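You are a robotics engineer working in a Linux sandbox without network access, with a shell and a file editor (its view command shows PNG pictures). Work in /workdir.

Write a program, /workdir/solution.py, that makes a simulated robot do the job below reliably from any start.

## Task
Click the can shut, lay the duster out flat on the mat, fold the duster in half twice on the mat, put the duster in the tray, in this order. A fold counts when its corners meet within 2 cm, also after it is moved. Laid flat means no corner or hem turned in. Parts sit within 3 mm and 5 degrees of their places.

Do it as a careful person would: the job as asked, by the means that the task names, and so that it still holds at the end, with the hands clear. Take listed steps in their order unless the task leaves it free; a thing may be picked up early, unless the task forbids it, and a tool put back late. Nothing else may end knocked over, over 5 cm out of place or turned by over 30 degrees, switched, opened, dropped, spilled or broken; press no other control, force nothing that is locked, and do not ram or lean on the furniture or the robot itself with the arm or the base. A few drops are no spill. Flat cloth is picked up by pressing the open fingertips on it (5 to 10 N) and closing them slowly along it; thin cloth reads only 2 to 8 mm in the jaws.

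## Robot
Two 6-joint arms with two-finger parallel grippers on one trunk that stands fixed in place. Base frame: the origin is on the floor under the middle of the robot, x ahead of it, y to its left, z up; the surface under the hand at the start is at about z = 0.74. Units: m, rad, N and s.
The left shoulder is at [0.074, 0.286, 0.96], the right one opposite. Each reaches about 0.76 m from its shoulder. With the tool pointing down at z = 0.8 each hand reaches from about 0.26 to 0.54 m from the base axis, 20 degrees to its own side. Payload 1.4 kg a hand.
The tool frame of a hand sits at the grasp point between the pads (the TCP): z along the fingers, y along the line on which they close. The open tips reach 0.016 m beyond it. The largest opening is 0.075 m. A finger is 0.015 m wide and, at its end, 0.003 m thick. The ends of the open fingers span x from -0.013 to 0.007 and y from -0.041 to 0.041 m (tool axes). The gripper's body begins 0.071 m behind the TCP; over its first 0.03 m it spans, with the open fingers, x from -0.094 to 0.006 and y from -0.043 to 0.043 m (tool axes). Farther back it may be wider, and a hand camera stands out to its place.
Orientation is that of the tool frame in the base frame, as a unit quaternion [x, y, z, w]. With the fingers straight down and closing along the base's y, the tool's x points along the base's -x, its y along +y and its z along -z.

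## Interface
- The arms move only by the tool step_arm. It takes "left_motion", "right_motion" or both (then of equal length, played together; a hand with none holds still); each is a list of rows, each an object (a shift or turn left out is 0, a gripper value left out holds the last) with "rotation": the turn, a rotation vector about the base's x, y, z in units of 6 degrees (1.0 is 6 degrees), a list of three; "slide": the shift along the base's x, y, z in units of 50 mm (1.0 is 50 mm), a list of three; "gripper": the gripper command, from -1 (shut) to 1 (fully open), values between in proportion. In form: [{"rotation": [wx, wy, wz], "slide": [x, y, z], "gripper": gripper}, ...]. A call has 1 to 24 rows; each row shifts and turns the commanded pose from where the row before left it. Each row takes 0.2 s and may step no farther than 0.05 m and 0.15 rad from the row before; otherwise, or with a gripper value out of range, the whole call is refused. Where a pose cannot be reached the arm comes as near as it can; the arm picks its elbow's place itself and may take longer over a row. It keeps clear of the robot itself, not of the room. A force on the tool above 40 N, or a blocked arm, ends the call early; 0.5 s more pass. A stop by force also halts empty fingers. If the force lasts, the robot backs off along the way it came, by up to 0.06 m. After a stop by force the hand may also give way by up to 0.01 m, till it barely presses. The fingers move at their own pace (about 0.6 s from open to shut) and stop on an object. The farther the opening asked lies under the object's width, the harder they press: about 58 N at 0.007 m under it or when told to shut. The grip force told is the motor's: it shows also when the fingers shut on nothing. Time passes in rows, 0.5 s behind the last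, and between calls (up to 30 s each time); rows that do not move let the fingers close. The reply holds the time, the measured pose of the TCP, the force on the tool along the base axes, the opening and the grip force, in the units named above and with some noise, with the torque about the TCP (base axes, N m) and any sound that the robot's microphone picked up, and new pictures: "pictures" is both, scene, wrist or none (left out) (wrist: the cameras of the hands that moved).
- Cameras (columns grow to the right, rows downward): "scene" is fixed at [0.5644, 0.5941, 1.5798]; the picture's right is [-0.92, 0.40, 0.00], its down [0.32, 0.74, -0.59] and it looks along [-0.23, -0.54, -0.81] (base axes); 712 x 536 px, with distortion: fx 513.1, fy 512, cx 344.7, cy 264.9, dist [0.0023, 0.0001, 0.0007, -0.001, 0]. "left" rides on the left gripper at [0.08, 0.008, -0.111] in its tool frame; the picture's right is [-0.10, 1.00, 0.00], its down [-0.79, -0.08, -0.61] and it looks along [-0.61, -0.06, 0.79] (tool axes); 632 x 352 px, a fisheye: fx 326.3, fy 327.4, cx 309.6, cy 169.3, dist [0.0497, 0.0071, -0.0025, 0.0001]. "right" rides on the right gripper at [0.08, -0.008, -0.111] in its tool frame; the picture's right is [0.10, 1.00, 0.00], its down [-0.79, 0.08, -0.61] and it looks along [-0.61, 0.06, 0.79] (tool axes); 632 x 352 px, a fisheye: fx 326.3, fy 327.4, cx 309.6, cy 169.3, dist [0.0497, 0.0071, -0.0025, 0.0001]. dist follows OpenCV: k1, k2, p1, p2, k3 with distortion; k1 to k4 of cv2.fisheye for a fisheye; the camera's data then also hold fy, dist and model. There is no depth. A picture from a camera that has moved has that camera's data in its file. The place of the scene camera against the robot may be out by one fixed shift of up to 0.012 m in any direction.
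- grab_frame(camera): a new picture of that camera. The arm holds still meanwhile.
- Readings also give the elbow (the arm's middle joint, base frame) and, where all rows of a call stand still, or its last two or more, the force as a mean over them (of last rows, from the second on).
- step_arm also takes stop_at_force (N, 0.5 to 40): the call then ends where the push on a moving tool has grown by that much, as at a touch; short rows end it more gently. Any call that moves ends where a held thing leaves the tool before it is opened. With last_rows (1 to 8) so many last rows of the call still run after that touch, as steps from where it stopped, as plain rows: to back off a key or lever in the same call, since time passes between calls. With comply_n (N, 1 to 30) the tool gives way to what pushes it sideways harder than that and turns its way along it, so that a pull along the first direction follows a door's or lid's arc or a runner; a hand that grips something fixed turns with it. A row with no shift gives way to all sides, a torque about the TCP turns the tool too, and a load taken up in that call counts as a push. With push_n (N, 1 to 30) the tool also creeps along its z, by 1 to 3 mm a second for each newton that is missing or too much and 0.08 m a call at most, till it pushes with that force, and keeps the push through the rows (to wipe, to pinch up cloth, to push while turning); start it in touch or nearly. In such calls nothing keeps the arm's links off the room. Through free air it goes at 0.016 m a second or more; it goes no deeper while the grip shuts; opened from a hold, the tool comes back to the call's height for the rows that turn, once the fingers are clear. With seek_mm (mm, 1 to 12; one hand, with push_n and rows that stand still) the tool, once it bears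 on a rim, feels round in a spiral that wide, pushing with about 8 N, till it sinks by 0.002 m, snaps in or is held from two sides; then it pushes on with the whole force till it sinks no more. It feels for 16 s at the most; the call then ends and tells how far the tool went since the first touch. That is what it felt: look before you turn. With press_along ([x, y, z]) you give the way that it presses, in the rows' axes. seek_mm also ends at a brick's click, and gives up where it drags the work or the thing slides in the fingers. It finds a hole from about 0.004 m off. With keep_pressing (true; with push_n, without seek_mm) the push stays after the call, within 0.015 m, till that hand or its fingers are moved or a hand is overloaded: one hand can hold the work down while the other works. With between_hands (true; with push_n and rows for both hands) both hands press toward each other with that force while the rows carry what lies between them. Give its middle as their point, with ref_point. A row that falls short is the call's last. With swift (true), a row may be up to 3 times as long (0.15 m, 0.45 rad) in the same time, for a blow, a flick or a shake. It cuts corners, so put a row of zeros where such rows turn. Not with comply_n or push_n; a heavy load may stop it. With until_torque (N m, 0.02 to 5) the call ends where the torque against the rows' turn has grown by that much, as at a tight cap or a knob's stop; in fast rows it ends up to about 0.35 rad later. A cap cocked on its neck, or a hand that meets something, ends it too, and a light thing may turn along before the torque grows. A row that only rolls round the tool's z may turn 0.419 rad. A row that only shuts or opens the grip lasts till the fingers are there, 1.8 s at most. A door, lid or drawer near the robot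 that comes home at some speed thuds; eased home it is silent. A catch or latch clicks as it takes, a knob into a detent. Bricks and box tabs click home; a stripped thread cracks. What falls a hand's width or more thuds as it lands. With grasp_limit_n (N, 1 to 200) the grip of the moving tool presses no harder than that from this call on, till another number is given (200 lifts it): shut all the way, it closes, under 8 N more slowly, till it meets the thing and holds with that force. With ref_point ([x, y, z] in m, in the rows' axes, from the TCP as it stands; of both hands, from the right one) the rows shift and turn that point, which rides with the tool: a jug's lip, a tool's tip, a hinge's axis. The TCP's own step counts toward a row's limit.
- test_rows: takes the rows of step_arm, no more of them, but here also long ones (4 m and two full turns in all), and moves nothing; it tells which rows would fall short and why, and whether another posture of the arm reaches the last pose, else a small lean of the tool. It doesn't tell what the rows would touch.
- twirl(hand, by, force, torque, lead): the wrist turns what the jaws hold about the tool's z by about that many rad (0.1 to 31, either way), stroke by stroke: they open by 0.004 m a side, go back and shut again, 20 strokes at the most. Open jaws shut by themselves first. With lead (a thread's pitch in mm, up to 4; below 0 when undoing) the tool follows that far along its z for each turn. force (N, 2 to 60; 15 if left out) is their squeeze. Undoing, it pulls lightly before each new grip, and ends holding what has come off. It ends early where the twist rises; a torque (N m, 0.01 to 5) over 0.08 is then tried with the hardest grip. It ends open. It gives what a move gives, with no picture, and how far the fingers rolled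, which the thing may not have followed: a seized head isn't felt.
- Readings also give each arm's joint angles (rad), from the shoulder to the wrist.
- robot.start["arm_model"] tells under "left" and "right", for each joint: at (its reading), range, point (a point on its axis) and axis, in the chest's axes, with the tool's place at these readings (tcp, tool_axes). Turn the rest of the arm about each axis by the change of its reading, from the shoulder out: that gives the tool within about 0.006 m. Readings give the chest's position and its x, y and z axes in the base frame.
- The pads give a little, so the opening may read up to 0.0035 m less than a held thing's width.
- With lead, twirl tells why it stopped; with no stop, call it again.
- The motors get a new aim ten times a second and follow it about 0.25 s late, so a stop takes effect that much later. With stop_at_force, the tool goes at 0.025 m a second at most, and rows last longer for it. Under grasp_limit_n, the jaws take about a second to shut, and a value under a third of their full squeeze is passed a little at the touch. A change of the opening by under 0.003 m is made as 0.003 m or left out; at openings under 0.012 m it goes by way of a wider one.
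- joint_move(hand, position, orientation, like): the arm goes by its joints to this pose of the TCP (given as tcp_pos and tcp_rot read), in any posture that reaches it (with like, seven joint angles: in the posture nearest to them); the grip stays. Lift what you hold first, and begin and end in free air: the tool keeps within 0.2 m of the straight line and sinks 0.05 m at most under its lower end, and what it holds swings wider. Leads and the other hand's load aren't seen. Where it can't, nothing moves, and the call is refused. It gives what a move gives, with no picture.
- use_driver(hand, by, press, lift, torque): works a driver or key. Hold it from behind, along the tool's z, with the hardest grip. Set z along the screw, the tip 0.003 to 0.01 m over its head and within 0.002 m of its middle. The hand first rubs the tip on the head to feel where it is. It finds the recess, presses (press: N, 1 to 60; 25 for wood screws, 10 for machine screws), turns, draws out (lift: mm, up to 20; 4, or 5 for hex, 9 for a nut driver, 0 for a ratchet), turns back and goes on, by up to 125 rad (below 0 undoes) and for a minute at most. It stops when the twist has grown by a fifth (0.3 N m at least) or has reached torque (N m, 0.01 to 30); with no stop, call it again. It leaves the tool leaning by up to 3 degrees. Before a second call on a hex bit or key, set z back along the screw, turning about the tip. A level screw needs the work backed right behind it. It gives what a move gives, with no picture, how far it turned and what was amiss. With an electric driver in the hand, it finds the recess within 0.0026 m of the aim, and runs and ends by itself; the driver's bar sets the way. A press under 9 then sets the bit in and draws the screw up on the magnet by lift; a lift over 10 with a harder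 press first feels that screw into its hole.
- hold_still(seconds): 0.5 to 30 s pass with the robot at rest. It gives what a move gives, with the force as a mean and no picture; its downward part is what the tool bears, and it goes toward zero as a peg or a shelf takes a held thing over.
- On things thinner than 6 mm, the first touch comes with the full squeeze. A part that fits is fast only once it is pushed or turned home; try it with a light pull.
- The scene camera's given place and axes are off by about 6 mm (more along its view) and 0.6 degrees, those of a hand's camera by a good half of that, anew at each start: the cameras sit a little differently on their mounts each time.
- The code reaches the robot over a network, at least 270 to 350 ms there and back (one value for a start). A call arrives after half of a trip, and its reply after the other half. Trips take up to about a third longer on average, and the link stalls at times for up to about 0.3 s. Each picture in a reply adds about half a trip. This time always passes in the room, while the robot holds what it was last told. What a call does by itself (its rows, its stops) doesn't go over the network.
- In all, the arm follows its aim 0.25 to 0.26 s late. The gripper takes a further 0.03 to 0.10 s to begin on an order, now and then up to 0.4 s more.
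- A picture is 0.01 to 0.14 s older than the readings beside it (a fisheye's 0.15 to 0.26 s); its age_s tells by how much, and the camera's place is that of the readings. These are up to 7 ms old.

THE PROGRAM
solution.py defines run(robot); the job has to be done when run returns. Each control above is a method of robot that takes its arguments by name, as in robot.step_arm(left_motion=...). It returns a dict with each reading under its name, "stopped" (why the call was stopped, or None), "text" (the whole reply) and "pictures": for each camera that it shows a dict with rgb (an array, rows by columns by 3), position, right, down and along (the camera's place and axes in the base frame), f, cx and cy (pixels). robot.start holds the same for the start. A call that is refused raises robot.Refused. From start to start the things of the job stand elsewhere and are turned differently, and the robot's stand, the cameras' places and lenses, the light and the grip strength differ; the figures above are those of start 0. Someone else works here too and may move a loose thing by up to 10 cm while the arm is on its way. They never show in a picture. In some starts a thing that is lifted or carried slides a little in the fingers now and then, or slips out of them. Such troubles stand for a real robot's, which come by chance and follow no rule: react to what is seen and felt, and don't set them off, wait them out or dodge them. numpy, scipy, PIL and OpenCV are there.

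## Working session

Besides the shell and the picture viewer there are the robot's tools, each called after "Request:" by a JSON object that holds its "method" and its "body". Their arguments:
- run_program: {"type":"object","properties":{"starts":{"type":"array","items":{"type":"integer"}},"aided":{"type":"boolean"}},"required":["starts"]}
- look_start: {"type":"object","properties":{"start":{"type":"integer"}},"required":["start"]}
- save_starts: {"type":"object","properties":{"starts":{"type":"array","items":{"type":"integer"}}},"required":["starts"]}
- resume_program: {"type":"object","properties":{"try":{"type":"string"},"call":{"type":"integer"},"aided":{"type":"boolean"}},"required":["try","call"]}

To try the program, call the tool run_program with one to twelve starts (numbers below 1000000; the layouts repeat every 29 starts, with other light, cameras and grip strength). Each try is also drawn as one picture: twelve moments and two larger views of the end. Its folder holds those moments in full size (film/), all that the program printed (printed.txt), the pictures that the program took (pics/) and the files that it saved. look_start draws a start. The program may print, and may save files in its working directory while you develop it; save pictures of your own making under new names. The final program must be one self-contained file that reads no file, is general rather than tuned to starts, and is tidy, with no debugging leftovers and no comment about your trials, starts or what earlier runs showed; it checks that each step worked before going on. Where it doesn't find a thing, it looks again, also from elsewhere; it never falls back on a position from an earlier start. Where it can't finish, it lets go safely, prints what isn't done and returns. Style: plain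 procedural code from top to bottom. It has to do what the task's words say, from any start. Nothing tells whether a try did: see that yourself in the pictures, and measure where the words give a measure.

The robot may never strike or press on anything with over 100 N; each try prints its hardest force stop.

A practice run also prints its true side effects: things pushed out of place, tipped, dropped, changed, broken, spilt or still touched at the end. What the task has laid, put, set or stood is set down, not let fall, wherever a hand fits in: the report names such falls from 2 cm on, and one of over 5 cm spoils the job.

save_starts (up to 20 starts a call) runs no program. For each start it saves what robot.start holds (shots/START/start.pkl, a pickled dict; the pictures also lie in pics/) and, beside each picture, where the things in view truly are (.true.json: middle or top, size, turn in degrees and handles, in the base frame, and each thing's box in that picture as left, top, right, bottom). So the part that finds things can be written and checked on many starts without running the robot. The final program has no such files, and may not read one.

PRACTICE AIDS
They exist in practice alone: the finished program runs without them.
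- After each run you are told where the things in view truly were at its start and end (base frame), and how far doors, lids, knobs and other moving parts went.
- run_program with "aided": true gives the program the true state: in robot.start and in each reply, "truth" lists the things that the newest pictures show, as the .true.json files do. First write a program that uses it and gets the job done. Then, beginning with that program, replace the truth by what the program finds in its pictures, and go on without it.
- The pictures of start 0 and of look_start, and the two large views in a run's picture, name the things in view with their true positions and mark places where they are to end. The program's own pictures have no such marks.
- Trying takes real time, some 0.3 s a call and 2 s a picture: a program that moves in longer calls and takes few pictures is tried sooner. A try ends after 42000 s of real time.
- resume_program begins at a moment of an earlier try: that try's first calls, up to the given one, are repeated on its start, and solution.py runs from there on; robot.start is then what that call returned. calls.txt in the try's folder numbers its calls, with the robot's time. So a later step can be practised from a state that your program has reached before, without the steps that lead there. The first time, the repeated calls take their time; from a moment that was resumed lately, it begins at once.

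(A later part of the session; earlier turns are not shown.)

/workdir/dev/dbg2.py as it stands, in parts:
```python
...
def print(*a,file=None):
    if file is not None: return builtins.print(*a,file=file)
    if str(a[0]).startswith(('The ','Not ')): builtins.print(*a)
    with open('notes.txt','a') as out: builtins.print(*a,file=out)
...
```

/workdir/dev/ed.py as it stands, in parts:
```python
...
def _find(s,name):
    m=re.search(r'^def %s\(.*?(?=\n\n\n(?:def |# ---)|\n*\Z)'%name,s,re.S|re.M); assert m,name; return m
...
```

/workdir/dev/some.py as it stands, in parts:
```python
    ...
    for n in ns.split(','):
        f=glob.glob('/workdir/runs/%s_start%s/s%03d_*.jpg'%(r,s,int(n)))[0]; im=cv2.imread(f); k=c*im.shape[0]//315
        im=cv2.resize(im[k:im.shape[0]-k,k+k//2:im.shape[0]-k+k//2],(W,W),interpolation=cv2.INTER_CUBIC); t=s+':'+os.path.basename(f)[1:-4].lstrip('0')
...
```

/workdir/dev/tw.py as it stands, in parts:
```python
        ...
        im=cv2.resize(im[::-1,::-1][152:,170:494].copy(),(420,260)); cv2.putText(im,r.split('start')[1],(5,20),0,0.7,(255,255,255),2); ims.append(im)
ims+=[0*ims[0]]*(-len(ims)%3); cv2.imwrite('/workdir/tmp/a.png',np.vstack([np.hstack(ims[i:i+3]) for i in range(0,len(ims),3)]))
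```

```bash
cd /workdir/dev; cat > un.py <<'P'
import sys,glob,re
# un.py RUN [starts]: compact story of an unaided run
for r in ['/workdir/runs/%s_start%s'%(sys.argv[1],s) for s in sys.argv[2:]] or sorted(glob.glob('/workdir/runs/%s_*'%sys.argv[1])):
    out=[]; last=None
    for l in open(r+'/notes.txt'):
        w=l.split()
        if not w: continue
        if w[0]=='flat?': out.append(w[1][1:4])
        elif w[0]=='strip?': out.append('st'+w[1][1:4])
        elif w[0]=='square?': out.append('sq'+w[1][1:4])
        elif w[0][0]=='#': last=w[0]
        elif w[0]=='side': out.append(w[1])
        elif w[0]=='tail': out.append('T'+(w[-1].rstrip(')')[2:4] if w[1]!='None' else '-'))
        elif w[0]=='regrip': out.append('rg')
        elif w[0]=='next': out.append('w')
        elif w[0]=='middle': out.append('m'+w[1])
        elif w[0]=='gap': out.append(w[1][:2]+w[2])
        elif w[0]=='scoop': out.append('o'+w[-1])
        elif w[0]=='behind' and float(w[1])>0.3: out.append('BEHIND')
        elif w[0]=='==' and w[1]=='tray': out.append('\n  [%s %s]'%(w[2],last))
        elif w[0]=='==' and w[1]=='flat': out.append(('FLAT' if w[2]=='True' else 'NOFLAT')+'@'+w[3][2:]+str(last))
    print('---',r.split('start')[1],*out)
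P
python3 un.py 152
```

```text
--- 1000 
  [t=256 None] .20 T20 rg T34 w .75 R .77 N .72 L .79 L .92 s .87 e1 .85 NO .82 e0e1e2 .84 s .93 .93 FLAT@1115#12 mr ml on3 on4 st.48 o4.6 sq.25 tw40 tw40 
  [t=1323 #16] .25 T3 w .92 s .95 .95 FLAT@1504#22 mr ml ml ml ml on3 on10 st.48 o3.7 sq.25 tw20 tw21 
  [t=1794 #26] .25 T26 rg T33 w .93 s .95 .95 FLAT@2088#32 mr ml on3 on3 st.47 o8.0 sq.24 tw19 tw16 sq.24 o3.9 sq.23 tr14
--- 1001 
  [t=141 None] .27 T29 w .43 rg T34 w .96 e3 .95 .95 FLAT@573#5 mr ml ml on0 on6 st.48 o3.2 st.46 o7.4 sq.25 tw17 tw3 sq.25 o3.4 sq.24 tr18 
  [t=945 #14] .23 rg .31 T2 rg T33 w .93 s .95 .95 FLAT@1374#20 mr ml on1 on2 st.48 o7.0 sq.26 tw16 sq.26 o3.2 sq.24 tr17 
  [t=1626 #27] .24 rg T26 rg T29 w .92 s .93 e2 .92 s .93 e2 .92 NO .84 s .80 N .94 s .94 .94 FLAT@2269#39 mr mr mr ml on8 on6 st.45 o6.1 sq.24 tw11 sq.24 o4.0 sq.22 tr11
--- 1002 
  [t=152 None] .31 T30 w .95 .95 FLAT@307#3 mr ml on2 on6 st.48 o8.4 sq.29 
  [t=480 #7] .29 T27 w .65 N .80 L .92 s .93 s .91 s .92 s .91 NO .88 s .83 s .80 N .78 T26 rg T27 w .75 N .71 L .87 s .90 e1 .88 s .89 NO .89 e0 .92 s .90 e0 .90 s .89 N .90 s .93 s .92 s .93 .93 FLAT@2058#35 mr ml on1 on3 st.47 o2.9 st.44 o4.0 sq.24 tw40 tw40 
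  [t=2338 #40] .24 T32 w .90 s .89 e1e2 .88 s .90 e1 .89 N .89 s .90 s .90 s .92 s .91 NO .85 s .85 s .85 N .89 s .93 s .92 s .94 e0 .92 FLAT@3151#61 mr ml on5 on2 st.46 o10.7 sq.26 
  [t=3323 #65] .26 T17 rg T17 rg rg T24 w .75 R .77 N .76 L .75 rg T27 w .90 s .93 e3 .92 s .91 s .94 FLAT@4502#75 mr ml 
  [t=4613 #75] NOFLAT@4980#75 
  [t=4988 #75] NOFLAT@5019#75
--- 1003 
  [t=89 None] .21 T30 w .90 s .91 s .93 .93 FLAT@282#5 mr ml on2 on3 st.47 o5.3 sq.25 tw21 tw21 
  [t=482 #9] .25 T31 w .93 s .95 .95 FLAT@644#15 mr ml on2 on4 st.47 o8.6 sq.25 tw14 sq.25 o4.9 sq.25 tr40 
  [t=858 #22] .26 rg T22 rg T25 rg T27 w .88 s .86 e2 .86 N .90 s .93 s .90 s .91 s .89 N .92 s .95 .95 FLAT@1638#35 mr ml on1 on7 st.47 o8.4 sq.25 tw27 tw18 sq.25 sq.25 tw26 tw23 
  [t=1907 #43] .25 T31 w .86 s .89 s .90 s .91 s .87 N .93 s .95 .95 FLAT@2245#54 mr ml on1 on5 st.47 o3.6 sq.24 tw15 sq.24 o2.9 sq.24 tr15
--- 1004
--- 1005 
  [t=93 None] .30 T31 w .93 s .97 .97 FLAT@270#4 mr ml on3 on2 st.48 o3.3 st.46 o3.5 sq.25 tw17 tw18 sq.25 sq.25 tw16 tw17 sq.25 o4.0 sq.23 tr14
--- 1006 
  [t=141 None] .23 T24 rg .24 T28 w .39 rg T21 rg .34 T18 rg rg T28 w .33 rg T27 w .63 R .66 N .66 T21 rg T31 w .82 s .88 e2e3 .86 NO .73 N .90 s .90 e0e2 .93 s .87 NO .76 T26 rg T22 rg T26 w NOFLAT@2378#17 
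  [t=2387 #17] .45 rg T23 rg T26 w .86 s .91 e1 .91 s .89 NO .89 e0e3 .87 s .89 e0 .89 N .89 s .91 e0 .90 s .83 LO .78 L .78 rg T18 rg T30 w .90 s .91 s .90 s .93 .93 FLAT@3765#37 mr ml on12 on13 st.46 o8.8 sq.26 tw40 tw40 
  [t=3986 #41] .26 T24 rg T22 rg T20 rg T27 w .77 N .77 R .88 s .90 s .86 NO .77 T31 w .91 s .88 e3 .87 s .90 s .91 N NOFLAT@5102#55
--- 1007 
  [t=235 None] .24 T28 w .68 L .93 s .92 s .91 s .93 .93 FLAT@614#7 mr ml on1 on5 st.47 o3.0 st.45 o6.2 sq.26 tw16 tw16 sq.26 o4.6 sq.25 tr15
--- 1008 
  [t=134 None] .21 T25 rg T27 w .31 rg T26 rg T24 rg T29 w .93 s .90 e1 .90 s .89 LO .91 s .90 s .91 s .92 s .93 FLAT@1017#11 mr ml on3 on1 st.48 o2.7 st.46 o3.6 sq.26 tw22 tw21 
  [t=1281 #16] .26 T27 w .61 L .79 N .89 s .94 .94 FLAT@1611#24 mr ml on30 on12 
  [t=1704 #24] .48 .45 T21 rg T26 rg T28 w .81 s .82 e0e1 .80 L .90 s .89 e1 .87 s .94 .94 FLAT@2485#36 mr ml on27 on2 
  [t=2586 #36] .48 T26 rg T27 rg T28 w .53 rg T26 rg T22 rg T30 w .88 s .92 s .88 s .91 e0e2 .88 LO .77 N .88 s .89 e0e2 .90 s .78 R .73 T30 w .86 s .92 e1 .91 s .88 L .92 s .95 e0e2 .91 s .88 NO .79 N .92 s .94 .94 FLAT@4415#63 mr mr ml on5 on6 st.45 o9.0 sq.25 tw35 tw22 
  [t=4659 #67] .24 T24 rg T37 w .83 s .89 e1e3 .87 s .90 RO NOFLAT@5080#74
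--- 1009 
  [t=154 None] .25 T27 w .89 s .93 s .95 .95 FLAT@380#5 mr ml on1 on3 st.48 o4.1 sq.25 tw16 tw17 sq.25 o2.7 sq.25 tw15 sq.25 o3.8 sq.25 tr20 
  [t=736 #16] .27 rg T20 rg T20 rg T29 w .39 rg T22 rg T25 rg T21 rg .29 rg T32 w .78 R .70 N .68 rg T20 rg T27 w .84 s .89 e1e3 .87 s .86 NO .78 N .91 s .94 e2 .93 s .90 e2 .89 NO .84 e1 .83 s .85 NO .83 e1e2e3 .79 T30 w .82 s .77 N NOFLAT@3314#40 
  [t=3328 #40] .82 s .86 s .82 NO .84 e1e3 .81 N .93 s .92 e1 .92 s .90 s .93 FLAT@3763#50 mr ml on14 on1 st.47 o3.9 sq.24 tw10 sq.24 o3.2 sq.24 tr19 
  [t=4029 #57] .25 rg T18 rg T25 rg T23 w .36 rg T32 w .93 s .91 s .92 s .92 e2 .91 N .92 s .91 s .91 s .93 e2 .92 L NOFLAT@5093#70
--- 1010 
  [t=96 None] .20 T29 w .79 N .83 s .82 e0 .83 L .92 s .96 .96 FLAT@526#8 mr mr ml on3 on3 st.47 o6.0 sq.24 tw10 sq.24 o3.2 sq.24 tr9
--- 1011 
  [t=100 None] .26 T33 w .68 L .81 s .90 e1 .90 s .91 e1 .90 N .92 s .95 .95 FLAT@543#10 mr ml on2 on2 st.47 o10.2 sq.26 
  [t=709 #14] .26 T30 rg T22 rg T34 w .91 s .94 e2 .94 e2 .93 s .93 RO .92 s .95 .95 FLAT@1294#23 mr ml on2 on2 st.47 o4.0 sq.25 tw19 tw18 sq.25 o3.4 sq.24 tr23 
  [t=1557 #31] .24 rg T31 w .90 s .95 .95 FLAT@1785#36 mr ml on21 on3 
  [t=1881 #36] .47 T24 rg T26 rg T29 w .91 s .92 e1 .90 s .92 s .93 N .92 s .89 e3 .88 s .89 R .93 s .91 s .93 s .92 s .95 FLAT@2645#53 mr ml on2 on6 st.48 o2.8 st.46 o4.3 sq.25 tw40 tw40 
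  [t=2891 #58] .25 T23 rg T31 w .79 N .79 R .86 s .88 s .89 s .90 s .89 L .90 s .91 e2 .91 s .89 NO .80 e1 .81 N .91 s .94 .94 FLAT@3784#77 mr ml on2 on4 st.48 o3.7 sq.25 tw13 sq.25 o3.7 sq.23 tr26 
  [t=4012 #84] .24 rg T25 rg T27 w .90 s .93 s .88 s .92 e0 .90 N .93 s .94 .94 FLAT@4547#94 mr mr mr ml on18 on13 st.47 o2.8 st.45 sq.45 
  [t=4754 #99] .45 T- rg T30 w NOFLAT@5053#100
```

```bash
cd /workdir/dev; for f in fold_old.py fold_two.py fold_mid.py v074/fold.py v090/fold.py v107/fold.py v128/fold.py; do echo "== $f"; grep -A1 '^def ' $f | grep '"""' | cut -c5-190; done; for n in $(seq 76 140); do d=$(ls -d /workdir/runs/$(printf %03d $n)_* | head -1); c=$(ls -d /workdir/runs/$(printf %03d $n)_* | wc -l); echo -n "$n($c) "; grep -h -m1 '^{' $d/notes.txt 2>/dev/null | cut -c1-70 | tr '\n' ' '; done | fold -w 250
```

```text
== fold_old.py
"""The outline's tips toward near right, far right, far left and near left, and the share of their quadrangle that it fills."""
"""Poses of both hands side by side, turned toward each other; close together they lean apart."""
"""Carry both hands, kept level, through these stops, each a way ahead of the start and a height."""
"""The corner of the lower layer on this hand's side, or None."""
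"""Lay the hanging duster's lower half on the mat, then bring the held corners back onto its corners."""
"""Take all four corners together, let the duster hang, and draw it along the tray's diagonal."""
== fold_two.py
"""The outline's tips toward near right, far right, far left and near left, and the share of their quadrangle that it fills."""
"""Poses of both hands side by side, turned toward each other; close together they lean apart."""
"""Carry both hands, kept level, through these stops, each a way ahead of the start and a height."""
"""The corner of the lower layer on this hand's side, or None."""
"""Lay the hanging duster's lower half on the mat, then bring the held corners back onto its corners."""
"""Poses of both hands facing each other along a hem; with a tilt below 0 the rear fingers are the lower ones."""
"""With one finger on the mat before a hem and one on the cloth, push up every layer toward the second and lift them."""
"""The outermost square corner near a spot that opens about this way, or None."""
"""Take the strip's near end in both hands and carry it over onto the far end."""
"""Scoop up the open end of the folded duster, let it hang, and draw it into the tray."""
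== fold_mid.py
"""The outline's tips toward near right, far right, far left and near left, and the share of their quadrangle that it fills."""
"""Poses of both hands side by side, turned toward each other; close together they lean apart."""
"""Carry both hands, kept level, through these stops, each a way ahead of the start and a height."""
"""The corner of the lower layer on this hand's side, or None."""
"""Lay the hanging duster's lower half on the mat, then bring the held corners back onto its corners."""
"""Look at an end of the folded duster from above; gives its right and left corners, seen from outside, or None."""
"""With one finger on the mat before a hem and one on the cloth, push every layer up between the two."""
"""Take the left hand through these stops, each a way from the start and a height."""
"""Take the strip's near end by its middle and carry it over onto the far end."""
"""Scoop up the open end of the folded duster, let it hang, and draw it into the tray."""
== v074/fold.py
"""The corner of the lower layer on this hand's side, or None."""
"""Hang the duster from two corners, lay its lower half on the mat and bring the held corners back onto the other two."""
"""The middles of the right and left ends of the duster, if it lies folded once on the mat."""
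"""Look at an end of the folded duster from above; gives its right and left corners, seen from outside, or None."""
"""With one finger on the cloth and one on the mat before its edge, push all layers up against the first."""
"""Whether the hand's camera still shows cloth on the mat round a point."""
"""How far the new crease lies from the strip's left end at its near and far edges, or None."""
"""Take the strip's right end, carry it over onto the left end and stroke its hem out."""
"""The corner where the duster's four corners lie, if it lies folded twice on the mat."""
"""A closer look at the corner where the four layers end."""
"""Scoop up the folded duster next to its corners, let it hang and draw it into the tray."""
== v090/fold.py
"""The corner of the lower layer on this hand's side, or None."""
"""Let the duster hang free and lay its lower half on the mat; gives the lower corners, or None."""
"""Hang the duster from two corners, lay its lower half on the mat and bring the held corners back onto the other two."""
"""The middles of the right and left ends of the duster, if it lies folded once on the mat."""
"""Look at an end of the folded duster from above; gives its right and left corners, seen from outside, or None."""
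"""One finger pins the layers down; the other slides along the mat and pushes their edges up into a ridge against it."""
"""Open the fingers, nudge the ridge that they held over toward the hem and rise."""
"""Lift what was scooped up off a corner's place; if a layer stays lying there, lay the rest back."""
"""Scoop up the strip's left end, carry it over onto the right end and smooth its hem out."""
"""The corner where the duster's four corners lie, if it lies folded twice on the mat."""
"""Take the folded duster by its closed left side, so that its corners stay untouched, and draw it over the rim into the tray."""
"""Whether the duster lies in the tray as a small square."""
== v107/fold.py
"""The corner of the lower layer on this hand's side, or None."""
"""Let the duster hang free and lay its lower half on the mat; gives the lower corners, or None."""
"""Look closely at a folded corner; gives its tip and how far apart its layers end."""
"""Whether the duster's own four corners meet on the mat; one that is rolled back gets two strokes and a second look."""
"""Hang the duster from two corners, lay its lower half on the mat and bring the held corners back onto the other two."""
"""The middles of the right and left ends of the duster, if it lies folded once on the mat."""
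"""Look at an end of the folded duster from above; gives its right and left corners, seen from outside, or None."""
"""One finger pins the layers down; the other slides along the mat and pushes their edges up into a ridge against it."""
"""Open the fingers, nudge the ridge that they held over toward the hem and rise."""
"""Lift what was scooped up off a corner's place; if a layer stays lying there, lay the rest back."""
"""Scoop up the strip's left end, carry it over to just short of the right end and smooth its hem out."""
"""An outline's corners if it is that of the duster folded twice, else None."""
"""Take the folded duster by its closed corner, where all layers pull alike, and draw it over the rim into the tray."""
"""Whether the duster lies in the tray as a small square whose corners meet."""
== v128/fold.py
"""A hem's two corners, found near where they are expected, and the place on the hem midway between them."""
"""Pinch a side hem midway between its corners; if they then lie unequally far from the fingers, smooth it and pinch anew."""
"""Look closely at a folded corner; gives its tip and how far apart its layers end."""
"""Whether the duster's own four corners meet on the mat; one that is rolled back gets two strokes and a second look."""
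"""Lift the duster by the middles of its side hems till its halves hang together, and draw them flat onto the mat."""
"""The right and left ends of the duster's hems, if it lies folded once on the mat."""
"""How far the strip's right and left ends lie from a place on it; nan for one that is not seen."""
"""Draw both layers up into a ridge across the strip's middle. The fingers close on it off the mat, or the lower layer would slip out."""
"""Lift the strip by its middle till its halves hang together, and draw them flat onto the mat with the hand leaning ahead."""
"""An outline's corners if it is that of the duster folded twice, else None."""
"""One finger pins the layers down; the other slides along the mat and pushes their edges up into a ridge against it."""
"""Take the folded duster by its closed corner, where all layers pull alike, and draw it over the rim into the tray."""
"""Whether the duster lies in the tray as a small square whose corners meet."""
76(1) 77(1) 78(3) 79(5) 80(12) {'hang': 0.345, 'path': [(-0.035, 0.26), (0.045, 0.19)], 'wide': 0.05, 81(1) 82(1) 83(12) {'hang': 0.345, 'path': [(-0.035, 0.26), (0.045, 0.19)], 'wide': 0.046 84(1) 85(1) {'swide': 0.04, 'high': 0.065, 'step': 0.001, 
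'push': 12} 86(1) {'swide': 0.056, 'high': 0.055, 'step': 0.002, 'push': 12} 87(1) {'swide': 0.032, 'high': 0.055, 'step': 0.001, 'push': 7} 88(1) {'swide': 0.05, 'high': 0.055, 'step': 0.002, 'push': 9, 'back': 0.016 89(1) {'swide': 0.05, 'high': 0.
055, 'step': 0.0038, 'push': 12, 'back': 0.0 90(1) {'swide': 0.05, 'high': 0.09, 'step': 0.0028, 'push': 9, 'back': 0.008 91(12) 92(1) 93(1) {'lead': 0.01, 'up': [(-0.01, 0.03), (0.0, 0.06), (0.05, 0.06)], 'path 94(1) {'lead': 0.01, 'up': [(-0.01, 0.
03), (0.0, 0.07), (0.05, 0.07)], 'path 95(1) {'kind': 'straddle', 'bite': 0.014, 'w': 0.065, 'high': 0.06} 96(1) {'kind': 'scoop', 'w': 0.05, 'high': 0.06} 97(1) {'kind': 'scoop', 'w': 0.05, 'high': 0.048, 'dir': 60} 98(1) {'kind': 'scoop', 'w': 0.05
, 'high': 0.085, 'dir': 60} 99(1) {'kind': 'scoop', 'w': 0.06, 'high': 0.065, 'dir': 60} 100(12) 101(12) 102(1) 103(1) 104(1) 105(1) 106(1) 107(12) 108(1) 109(1) 110(0) 111(0) 112(12) 113(1) 114(1) 115(1) 116(12) 117(1) 118(1) {'w': 0.05, 'f': 20, 'r
ows': 12, 'x': 0.055, 'y': 0.002} 119(1) 120(1) {'w': 0.075, 'f': 18, 'rows': 12, 'x': 0.055, 'y': 0.002} 121(1) {'w': 0.075, 'seq': [(60, 26, 3), (45, 26, 3), (30, 26, 3), (15, 26, 3 122(1) {'w': 0.075, 'seq': [(65, 12, 2), (55, 12, 2), (45, 12, 2),
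 (38, 12, 2 123(1) {'aside': 0.006} 124(1) {'w': 0.075, 'seq': [(38, 12, 8), (0, -11, 6)], 'x': 0.055, 'y': 0.006 125(1) {'w': 0.075, 'seq': [(38, 12, 8), (0, -10, 6)], 'x': 0.066, 'y': 0.006 126(1) {'w': 0.075, 'seq': [(38, 12, 8), (0, -10, 6)], 'x'
: 0.057, 'y': 0.0,  127(1) {'seq': [(36, 12, 8), (0, -17, 6)], 'x': 0.09, 'path': [('E', 35, 0),  128(1) {'seq': [(36, 12, 8), (0, -17, 6)], 'x': 0.06, 'path': [('E', 25, 0),  129(1) {'first': 1, 'l': [0.004, 0.012], 'r': [0.002, 0.012], 'll': 30, 'r
l': 130(1) {'p': [('l', 0.012, 0.055, 0, 0.012), ('r', 0.008, 0.055, 30, 0.02)],  131(1) {'p': [('r', 0.008, 0.055, 0, 0.012), ('l', 0.012, 0.055, 30, 0.02)],  132(1) {'p': [('l', 0.008, 0.055, 30, 0.015, 7), ('r', 0.016, 0.055, 30, 0.02 133(1) {'p':
 [('l', 0.012, 0.046, 30, 0.03, 7), ('r', 0.008, 0.046, 30, 0.02, 134(1) {'p': [('r', 0.014, 0.05, 30, 0.012, 14, 0.0005, -1), ('l', 0.012, 0.0 135(1) {'p': [('r', 0.014, 0.06, 15, 0.012, 14, 0.0005, 1), ('l', 0.012, 0.06 136(1) {'x': 0.07, 'f': 16, 
'to': 0.034, 'mid': 0.066, 'span': 0.116, 'z': 0. 137(1) {'x': 0.06, 'f': 16, 'to': 0.028, 'mid': 0.066, 'span': 0.116, 'z': 0. 138(1) {'first': 1, 'lean': 20} 139(1) {'z': 0.008} 140(1) {'z': 0.008} ls: cannot access '/workdir/runs/110_*': No such file or directory
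ls: cannot access '/workdir/runs/110_*': No such file or directory
ls: cannot access '/workdir/runs/111_*': No such file or directory
ls: cannot access '/workdir/runs/111_*': No such file or directory
```

```bash
cd /workdir/dev; cat > uv.py <<'P'
import sys,glob,cv2,re,numpy as np
# uv.py RUN kind: kind = sq (first square view after a fold) or tray/twice/once close views
ims=[]; kind=sys.argv[2]
for r in ['/workdir/runs/%s_start%s'%(sys.argv[1],s) for s in sys.argv[3:]] or sorted(glob.glob('/workdir/runs/%s_*'%sys.argv[1])):
    L=open(r+'/notes.txt').read().split('\n'); st=r.split('start')[1]
    if kind=='sq':
        fresh=False
        for l,k in zip(L,L[1:]):
            if l.startswith('strip?'): fresh=True; n0=int(k.split()[0][1:])
            if l.startswith(' scoop'): o=l.split()[-1]
            if l.startswith('square?') and fresh:
                fresh=False; n=int(k.split()[0][1:]); im=cv2.resize(cv2.imread(glob.glob(r+'/s%03d_*'%n)[0])[140:285,150:295],(230,230),interpolation=cv2.INTER_CUBIC); cv2.putText(im,'%s#%d o%s'%(st,n,o),(5,15),0,0.5,(255,255,255),1); ims.append(im)
    else:
        gaps=[l.split()[2] for l in L if l.startswith(' gap '+kind)]
        for f,g in zip(sorted(glob.glob(r+'/w*_%s.jpg'%kind)),gaps):
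            im=cv2.imread(f)[140:,180:480].copy(); cv2.putText(im,'%s#%s g%s'%(st,f.split('/')[-1][1:4],g),(5,15),0,0.5,(255,255,255),1); ims.append(im)
c=6 if kind=='sq' else 4
ims+=[0*ims[0]]*(-len(ims)%c); cv2.imwrite('/workdir/tmp/a.png',np.vstack([np.hstack(ims[i:i+c]) for i in range(0,len(ims),c)]))
P
python3 uv.py 152 sq; cp ../tmp/a.png ../tmp/b.png; python3 uv.py 152 tray
```

```text
(no output)
```

View /workdir/tmp/b.png

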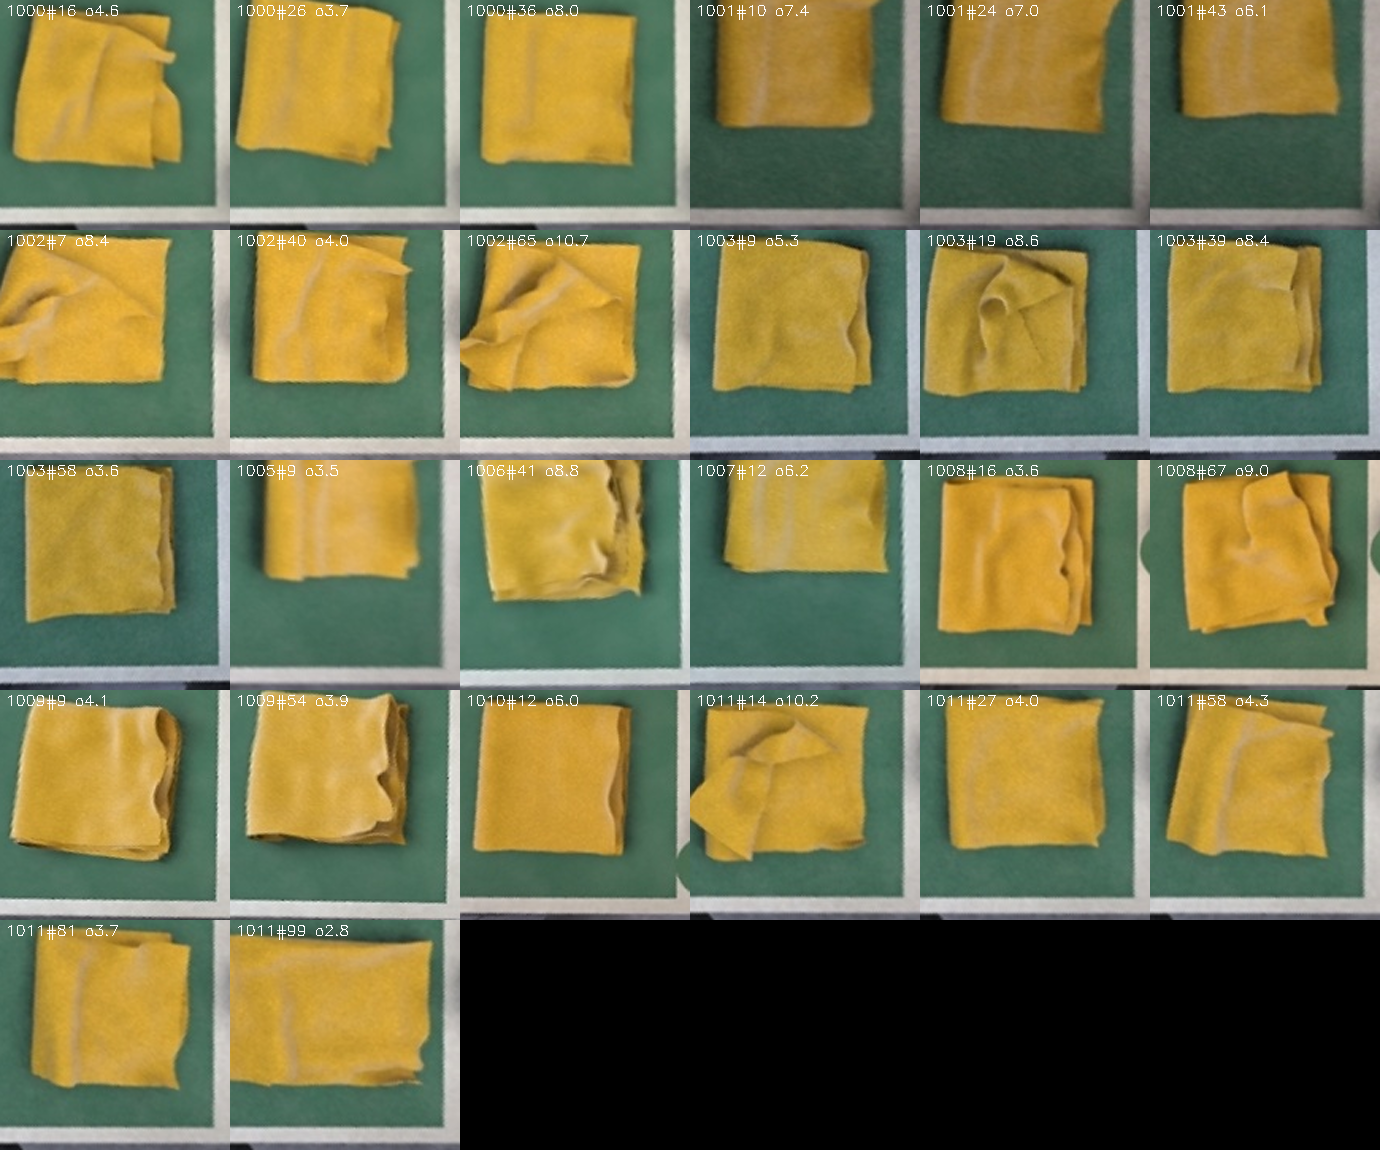

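View /workdir/tmp/a.png

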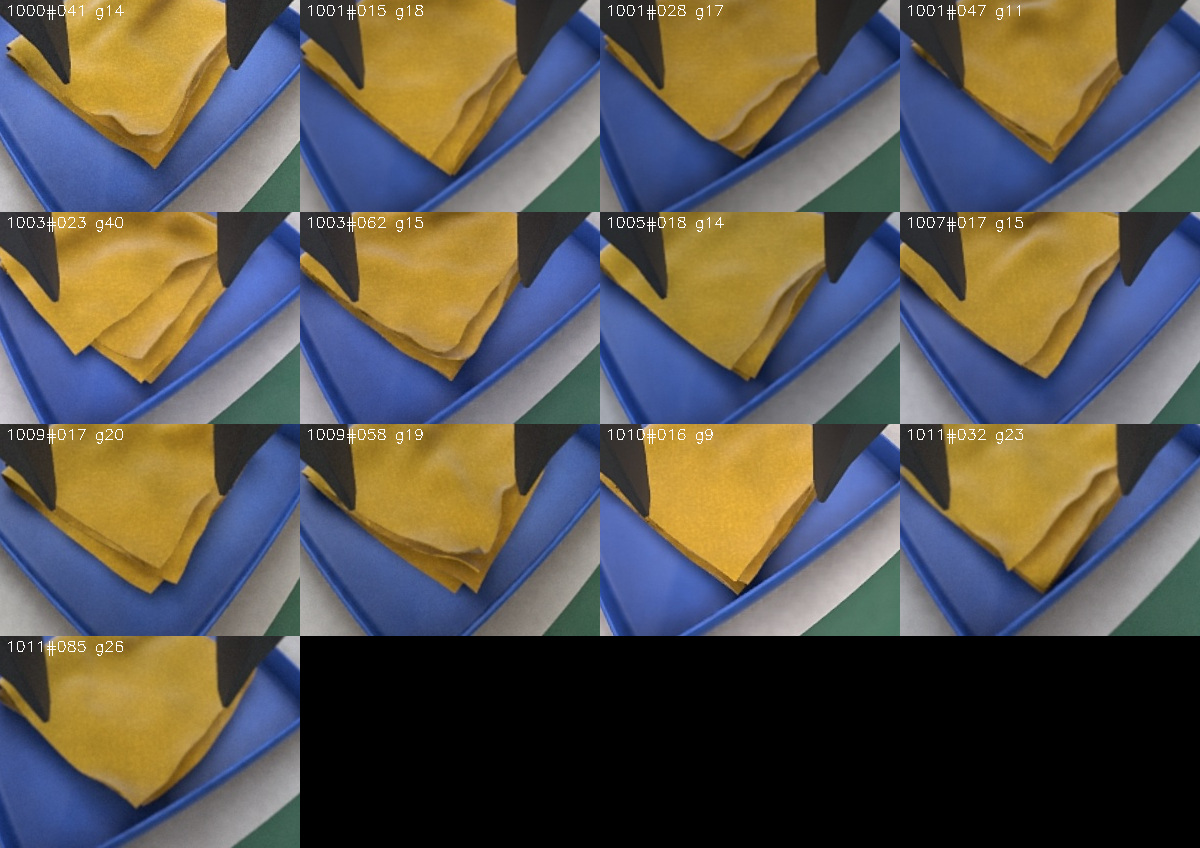

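```bash
cd /workdir/dev; python3 - <<'P'
exec(open('ed.py').read())
s=open('v128/fold.py').read()
for n in ('ruck','ridge','take_middle','gather'):
    try: print(_find(s,n).group(0))
    except: pass
P
grep '^def ' v128/fold.py | tr '\n' ' '; for e in e64 e65 e66; do echo "=== $e"; cat $e.py | cut -c1-220; done; cat /workdir/runs/138_start70/notes.txt | cut -c1-150 | tail -15
```

```text
def take_middle(hand, right, left):
    """Draw both layers up into a ridge across the strip's middle. The fingers close on it off the mat, or the lower layer would slip out."""
    along, yaw = unit(left - right), heading(left - right) - 90
    spot = (right + left) / 2 + 0.058 * direction(yaw)
    for attempt, force in enumerate((12, 16, 20, 20)):
        R, push = posed(hand, above(spot, 0), yaw)[1], dict(PRESS, push_n=force)
        ends = np.nan_to_num(strip_ends(hover(hand, spot, R, 0.13, OPEN), spot, yaw), nan=HEM / 2)
        spot = spot + (ends[1] - ends[0]) / 2 * along
        c0 = true_corners()[S["roles"]]; spot = spot + V.get("aside", 0) * along * (attempt == 0) #dbg
        travel({hand: (above(spot, 0.04), R)}, 0.08)
        if not (lower(hand, above(spot, 0.009), R) and press([hand], OPEN, 6, **push)):
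            continue
        got = (pose(hand)[0] - c0[[0, 3]].mean(0))[:2] @ along #dbg
        grip([hand], np.linspace(OPEN, 0.038, 9)[1:], **push)
        move({hand: (above(aim(hand)[0], 0.006), aim(hand)[1])}, 0.012, rest=2)
        shut([hand], 6)
        drawn = strip_ends(picture_of(hand), pose(hand)[0][:2], yaw)
        print(" ridge got %.0f o%.1f in %.0f surplus %.0f" % (got * 1000, opening(hand) * 1000, (ends - drawn).sum() * 1000, (drawn[1] - drawn[0]) * 1000), ((true_corners()[S["roles"]] - c0)[:, 1] * 1000).round().astype(int)); film(hand, "ridge") #dbg
        if holding([hand]) and (ends - drawn).sum() > 0.042 and abs(drawn[1] - drawn[0] - 0.003) < 0.012 + 0.003 * attempt:
            return True
        press([hand], 0, 5, **PRESS)
        grip([hand], np.minimum(0.008 * np.arange(1, 10), 0.06), **PRESS)
    return False
def hem_ends(view, ends, yaw): def take_side(hand, near, far): def check_corner(hand, corner, inward, level): def corners_meet(four): def fold_once(four): def find_strip(): def strip_ends(view, spot, yaw): def take_middle(hand, right, left): def fold_again(): def square_corners(border, face=0.0): def scoop(hand, spot, yaw, step, width, push): def stow(four, attempt): def lies_in_tray(): === e64
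V={}; LIMIT=9999
def setup(): pass
def rel(tag):
    c=true_corners()[S["roles"]]*1000; shot(tag); print(tag,"R %d,%d,%d"%tuple(c[1]-c[0]),"L %d,%d,%d"%tuple(c[2]-c[3]),"@",c[0,:2].round(),c[3,:2].round(),*[((pose(h)[0]-TABLE*UP)*1000).round() for h in ("right","left")
def run(robot):
    V.update(pop_queue()); restore(robot, "138_start70"); print(V)
    span=S["span"]; start = np.array([max(0.305, S["mat"][0] - 0.145), S["mat"][1]])
    sweep(start, 0, span, [(-0.05, 0.2)], 90); rel("hang")
    sweep(start, 0, span, [(-0.045, 0.165), (0.015, 0.115), (0.095, 0.045), (0.14, 0.012)], 90); rel("laid"); film("left","laid")
    settle(side_by_side(start+[0.14,0],0,span,V["z"],90),0.002,2); rel("low")
    grip(HANDS,[0.016]*3); rel("open"); film("left","open")
    for k in range(3):
        shift(HANDS,np.r_[0.015,0,0],0.008,rest=1); rel("nudge"); film("left","nudge")
    release(HANDS); rel("up"); film("left","up"); find_strip()
=== e65
V={}; LIMIT=9999
def setup(): pass
def rel(tag):
    c=true_corners()[S["roles"]]*1000; d=c[:,None]-c[None]; print(tag,"%d/%d"%(np.linalg.norm(d[...,:2],axis=2).max(),np.linalg.norm(d,axis=2).max()),*["%d,%d,%d"%tuple(v) for v in c[1:]-c[0]],"@",c[0,:2].round(),((pose(
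def let_go(hand, way):
    grip([hand], [0.02, 0.03, 0.03, 0.03]); rel("opened")
    shift([hand], np.r_[0.02 * way, 0.0], 0.01); rel("nudged")
    shift([hand], 0.05 * UP); rel("up")
_iron=iron
def iron(*a):
    _iron(*a); rel("ironed")
def run(robot):
    V.update(pop_queue()); restore(robot, "138_start70"); print(V); S["meet"]=0.03
    print(fold_again(*find_strip(),0)); four = square_corners(find_duster()[0]); corners_meet(four)
=== e66
V={}; LIMIT=9999
def setup(): pass
def run(robot):
    V.update(pop_queue()); restore(robot, "141_start141"); print(V); span=0.265
    start = np.array([0.27, S["mat"][1]])
    sweep(start, 0, span, [(0.0, HANG)])
    sweep(start, 0, span, [(0.0, 0.26), (0.08, 0.18)])
    sweep(start, 0, span + 0.018, [(0.22, 0.08), (0.28, 0.035), (0.315, 0.012)], 60)
    four, sides = four_corners(find_duster()[0]); report("laid"); print(sides)
    for hand, share in (("right", 0.12), ("left", 0.5), ("left", 0.88)):
        iron(hand, four[1]["point"] + share * (four[2]["point"] - four[1]["point"]) + [0.02, 0], 0)
        park([hand]); report("iron")
    smooth(True)
{'first': 1, 'lean': 20}
 ends [(93, 1), (91, 1)]
 pinch right take_side w 46 roll 0.0/-0.5 lean -0 off -1 -1 z 0.5 up 20 o 2.2
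 ends [(96, 1), (90, 1)]
 middle r got 2 surplus 2:-0 [-24.  20.  -2.   1.]
 ends [(97, 2), (91, 1)]
 pinch left take_side w 46 roll 0.0/0.2 lean -0 off 0 0 z -0.1 up 22 o 2.2
 ends [(97, 2), (91, 2)]
 middle l got 1 surplus 1:0 [ -2.  -2.  20. -24.]
== held t=343
hang 94/95 -7,25,8 -14,73,7 0,94,7 @ [   4.  -10. -132.] o2.2 2.2
laid 88/89 -16,16,-8 13,87,-8 22,76,-8 @ [  -9. -121.   -7.] o2.2 2.2
on 71/72 -16,14,-9 5,70,-11 13,58,-12 @ [   7. -123.   -4.] o75.1 2.2
done 71/72 -16,15,-10 5,70,-12 13,58,-13 @ [ 161.  417. -218.] o75.1 75.1
```

```bash
cd /workdir/dev; python3 - <<'P'
import glob,re,cv2,numpy as np
ims=[]
for run in ('141','144','151'):
  for r in sorted(glob.glob('/workdir/runs/%s_*'%run)):
    try: L=open(r+'/notes.txt').read().split('\n')
    except: continue
    fs=sorted(glob.glob(r+'/w*_o[0-9]*.jpg')); k=0; mode=None
    for l in L:
        if l.startswith('== flat'): first=True
        if l.startswith('strip?'): mode='f'
        if l.startswith('square?'): mode='s'
        if l.startswith(' scoop'):
            if mode=='f' and first:
                im=cv2.imread(fs[k]); im=cv2.resize(im[110:290,230:410],(240,240),interpolation=cv2.INTER_CUBIC); cv2.putText(im,r.split('start')[1]+' '+l.split()[-1],(5,230),0,0.6,(255,255,255),2); ims.append((float(l.split()[-1]),im,l))
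            first=False; k+=1
ims.sort(key=lambda x:x[0])
for o,im,l in ims: print(l)
ims=[x[1] for x in ims]
ims+=[0*ims[0]]*(-len(ims)%7); cv2.imwrite('/workdir/tmp/a.png',np.vstack([np.hstack(ims[i:i+7]) for i in range(0,len(ims),7)]))
P
```

```text
 scoop slid 1 -1.1/6/14 STOP -0.9/9/10 -0.9/9/12 0.4/-3/13 0.5/-1/12 o 2.7
 scoop slid 3 -1.1/10/12 -1.0/6/12 -0.2/1/14 1.7/-9/12 2.0/-7/12 o 2.7
 scoop slid 1 -1.4/10/12 -1.5/7/14 -0.6/3/15 1.7/-7/12 1.9/-7/12 o 2.8
 scoop slid 2 STOP -0.8/7/10 -0.7/5/12 -0.6/4/14 -0.1/1/15 0.3/1/15 o 2.9
 scoop slid 2 -0.7/4/13 STOP -0.6/7/8 -0.5/7/11 -0.6/3/14 -0.3/-1/13 o 2.9
 scoop slid 2 -1.4/9/12 -0.8/4/12 -0.5/1/14 0.4/-0/15 0.6/-0/16 o 3.0
 scoop slid 1 -1.2/9/14 -1.1/5/15 -0.8/5/15 0.5/-4/13 1.3/-4/12 o 3.0
 scoop slid 2 -1.2/7/14 -1.4/8/15 -0.8/7/15 1.8/-10/12 1.9/-7/12 o 3.1
 scoop slid 2 -1.3/10/13 -1.4/5/13 -0.6/2/16 0.7/-0/16 1.1/-5/10 o 3.1
 scoop slid 4 -0.9/9/12 -1.0/6/15 -0.6/2/13 0.6/-2/13 0.6/-1/13 o 3.1
 scoop slid 2 -1.4/6/13 -0.7/5/14 -1.0/7/16 0.6/-2/15 0.4/-1/14 o 3.3
 scoop slid 1 -1.3/9/12 -1.2/8/13 -0.7/4/13 0.3/-3/12 0.6/-2/13 o 3.3
 scoop slid 5 -1.2/10/12 -1.4/5/13 -0.5/2/16 0.8/-1/16 0.5/-4/12 o 3.4
 scoop slid 0 -1.1/10/11 -1.2/6/11 -0.6/3/12 0.8/-3/12 0.7/-1/11 o 3.4
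 scoop slid 5 -1.0/5/13 -0.5/5/12 -0.4/6/15 0.8/-2/16 -0.2/-0/14 o 3.5
 scoop slid 1 -0.9/6/13 -1.4/9/13 STOP -1.1/9/6 -0.3/3/12 0.4/-0/12 o 3.7
 scoop slid 2 -1.1/9/10 -0.7/3/10 -0.5/3/12 0.8/-4/20 0.7/-2/14 o 3.7
 scoop slid 1 -1.3/7/10 STOP -1.5/10/7 -1.2/9/13 0.1/2/14 0.1/2/16 o 3.8
 scoop slid 2 -1.3/11/13 -1.5/7/14 -0.7/2/14 1.9/-8/12 1.8/-8/11 o 3.8
 scoop slid 1 -1.0/6/14 -1.1/6/13 STOP -0.9/7/7 -0.3/5/11 -0.2/2/11 o 4.0
 scoop slid 1 -1.1/6/13 0.8/-4/16 -0.4/3/14 STOP 0.2/5/6 -0.4/7/12 o 4.2
 scoop slid 2 -1.3/9/12 -0.9/6/11 -0.5/2/14 0.9/-4/14 1.3/-4/12 o 4.2
 scoop slid 0 -0.9/6/12 -0.8/7/12 -0.7/3/13 -0.2/2/14 -0.1/-0/13 o 4.4
 scoop slid 0 -1.2/10/15 -1.2/7/16 -0.4/0/13 1.1/-6/12 1.0/-5/12 o 4.5
 scoop slid 2 -1.1/9/10 -1.1/5/12 -0.6/3/14 0.4/-4/12 0.7/-4/13 o 5.1
 scoop slid 4 -1.2/5/13 STOP -1.3/7/7 -1.1/7/12 -0.5/4/15 -0.5/2/16 o 5.9
 scoop slid 3 -1.2/10/12 -1.3/5/15 0.1/-3/14 STOP 0.8/-2/8 1.1/-1/12 o 6.2
 scoop slid 1 -1.3/7/10 STOP -1.5/10/10 -1.2/9/11 -1.0/7/15 -0.7/2/13 o 6.8
 scoop slid 1 -1.3/9/14 -1.2/6/13 -0.5/1/16 0.7/-2/16 1.1/-9/11 o 6.8
 scoop slid 2 -1.3/10/12 -1.4/5/13 -0.3/3/13 1.1/-6/13 1.3/-7/13 o 7.4
 scoop slid 0 -1.3/7/12 STOP -0.8/6/9 -0.8/6/12 -0.2/4/13 -0.5/0/14 o 7.6
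 scoop slid 1 -1.4/8/13 STOP -1.5/11/8 -1.2/11/14 -0.1/-1/16 0.5/-2/14 o 7.7
 scoop slid 2 -0.7/4/14 STOP -0.5/5/7 -0.4/4/8 -0.7/4/16 -0.5/1/12 o 8.1
 scoop slid 1 -0.8/4/13 STOP -0.3/7/9 -0.6/7/13 -0.2/-0/12 -0.1/-1/16 o 8.2
 scoop slid 1 -1.5/10/13 -1.4/7/11 -0.5/3/13 1.8/-8/14 1.4/-9/13 o 8.6
```

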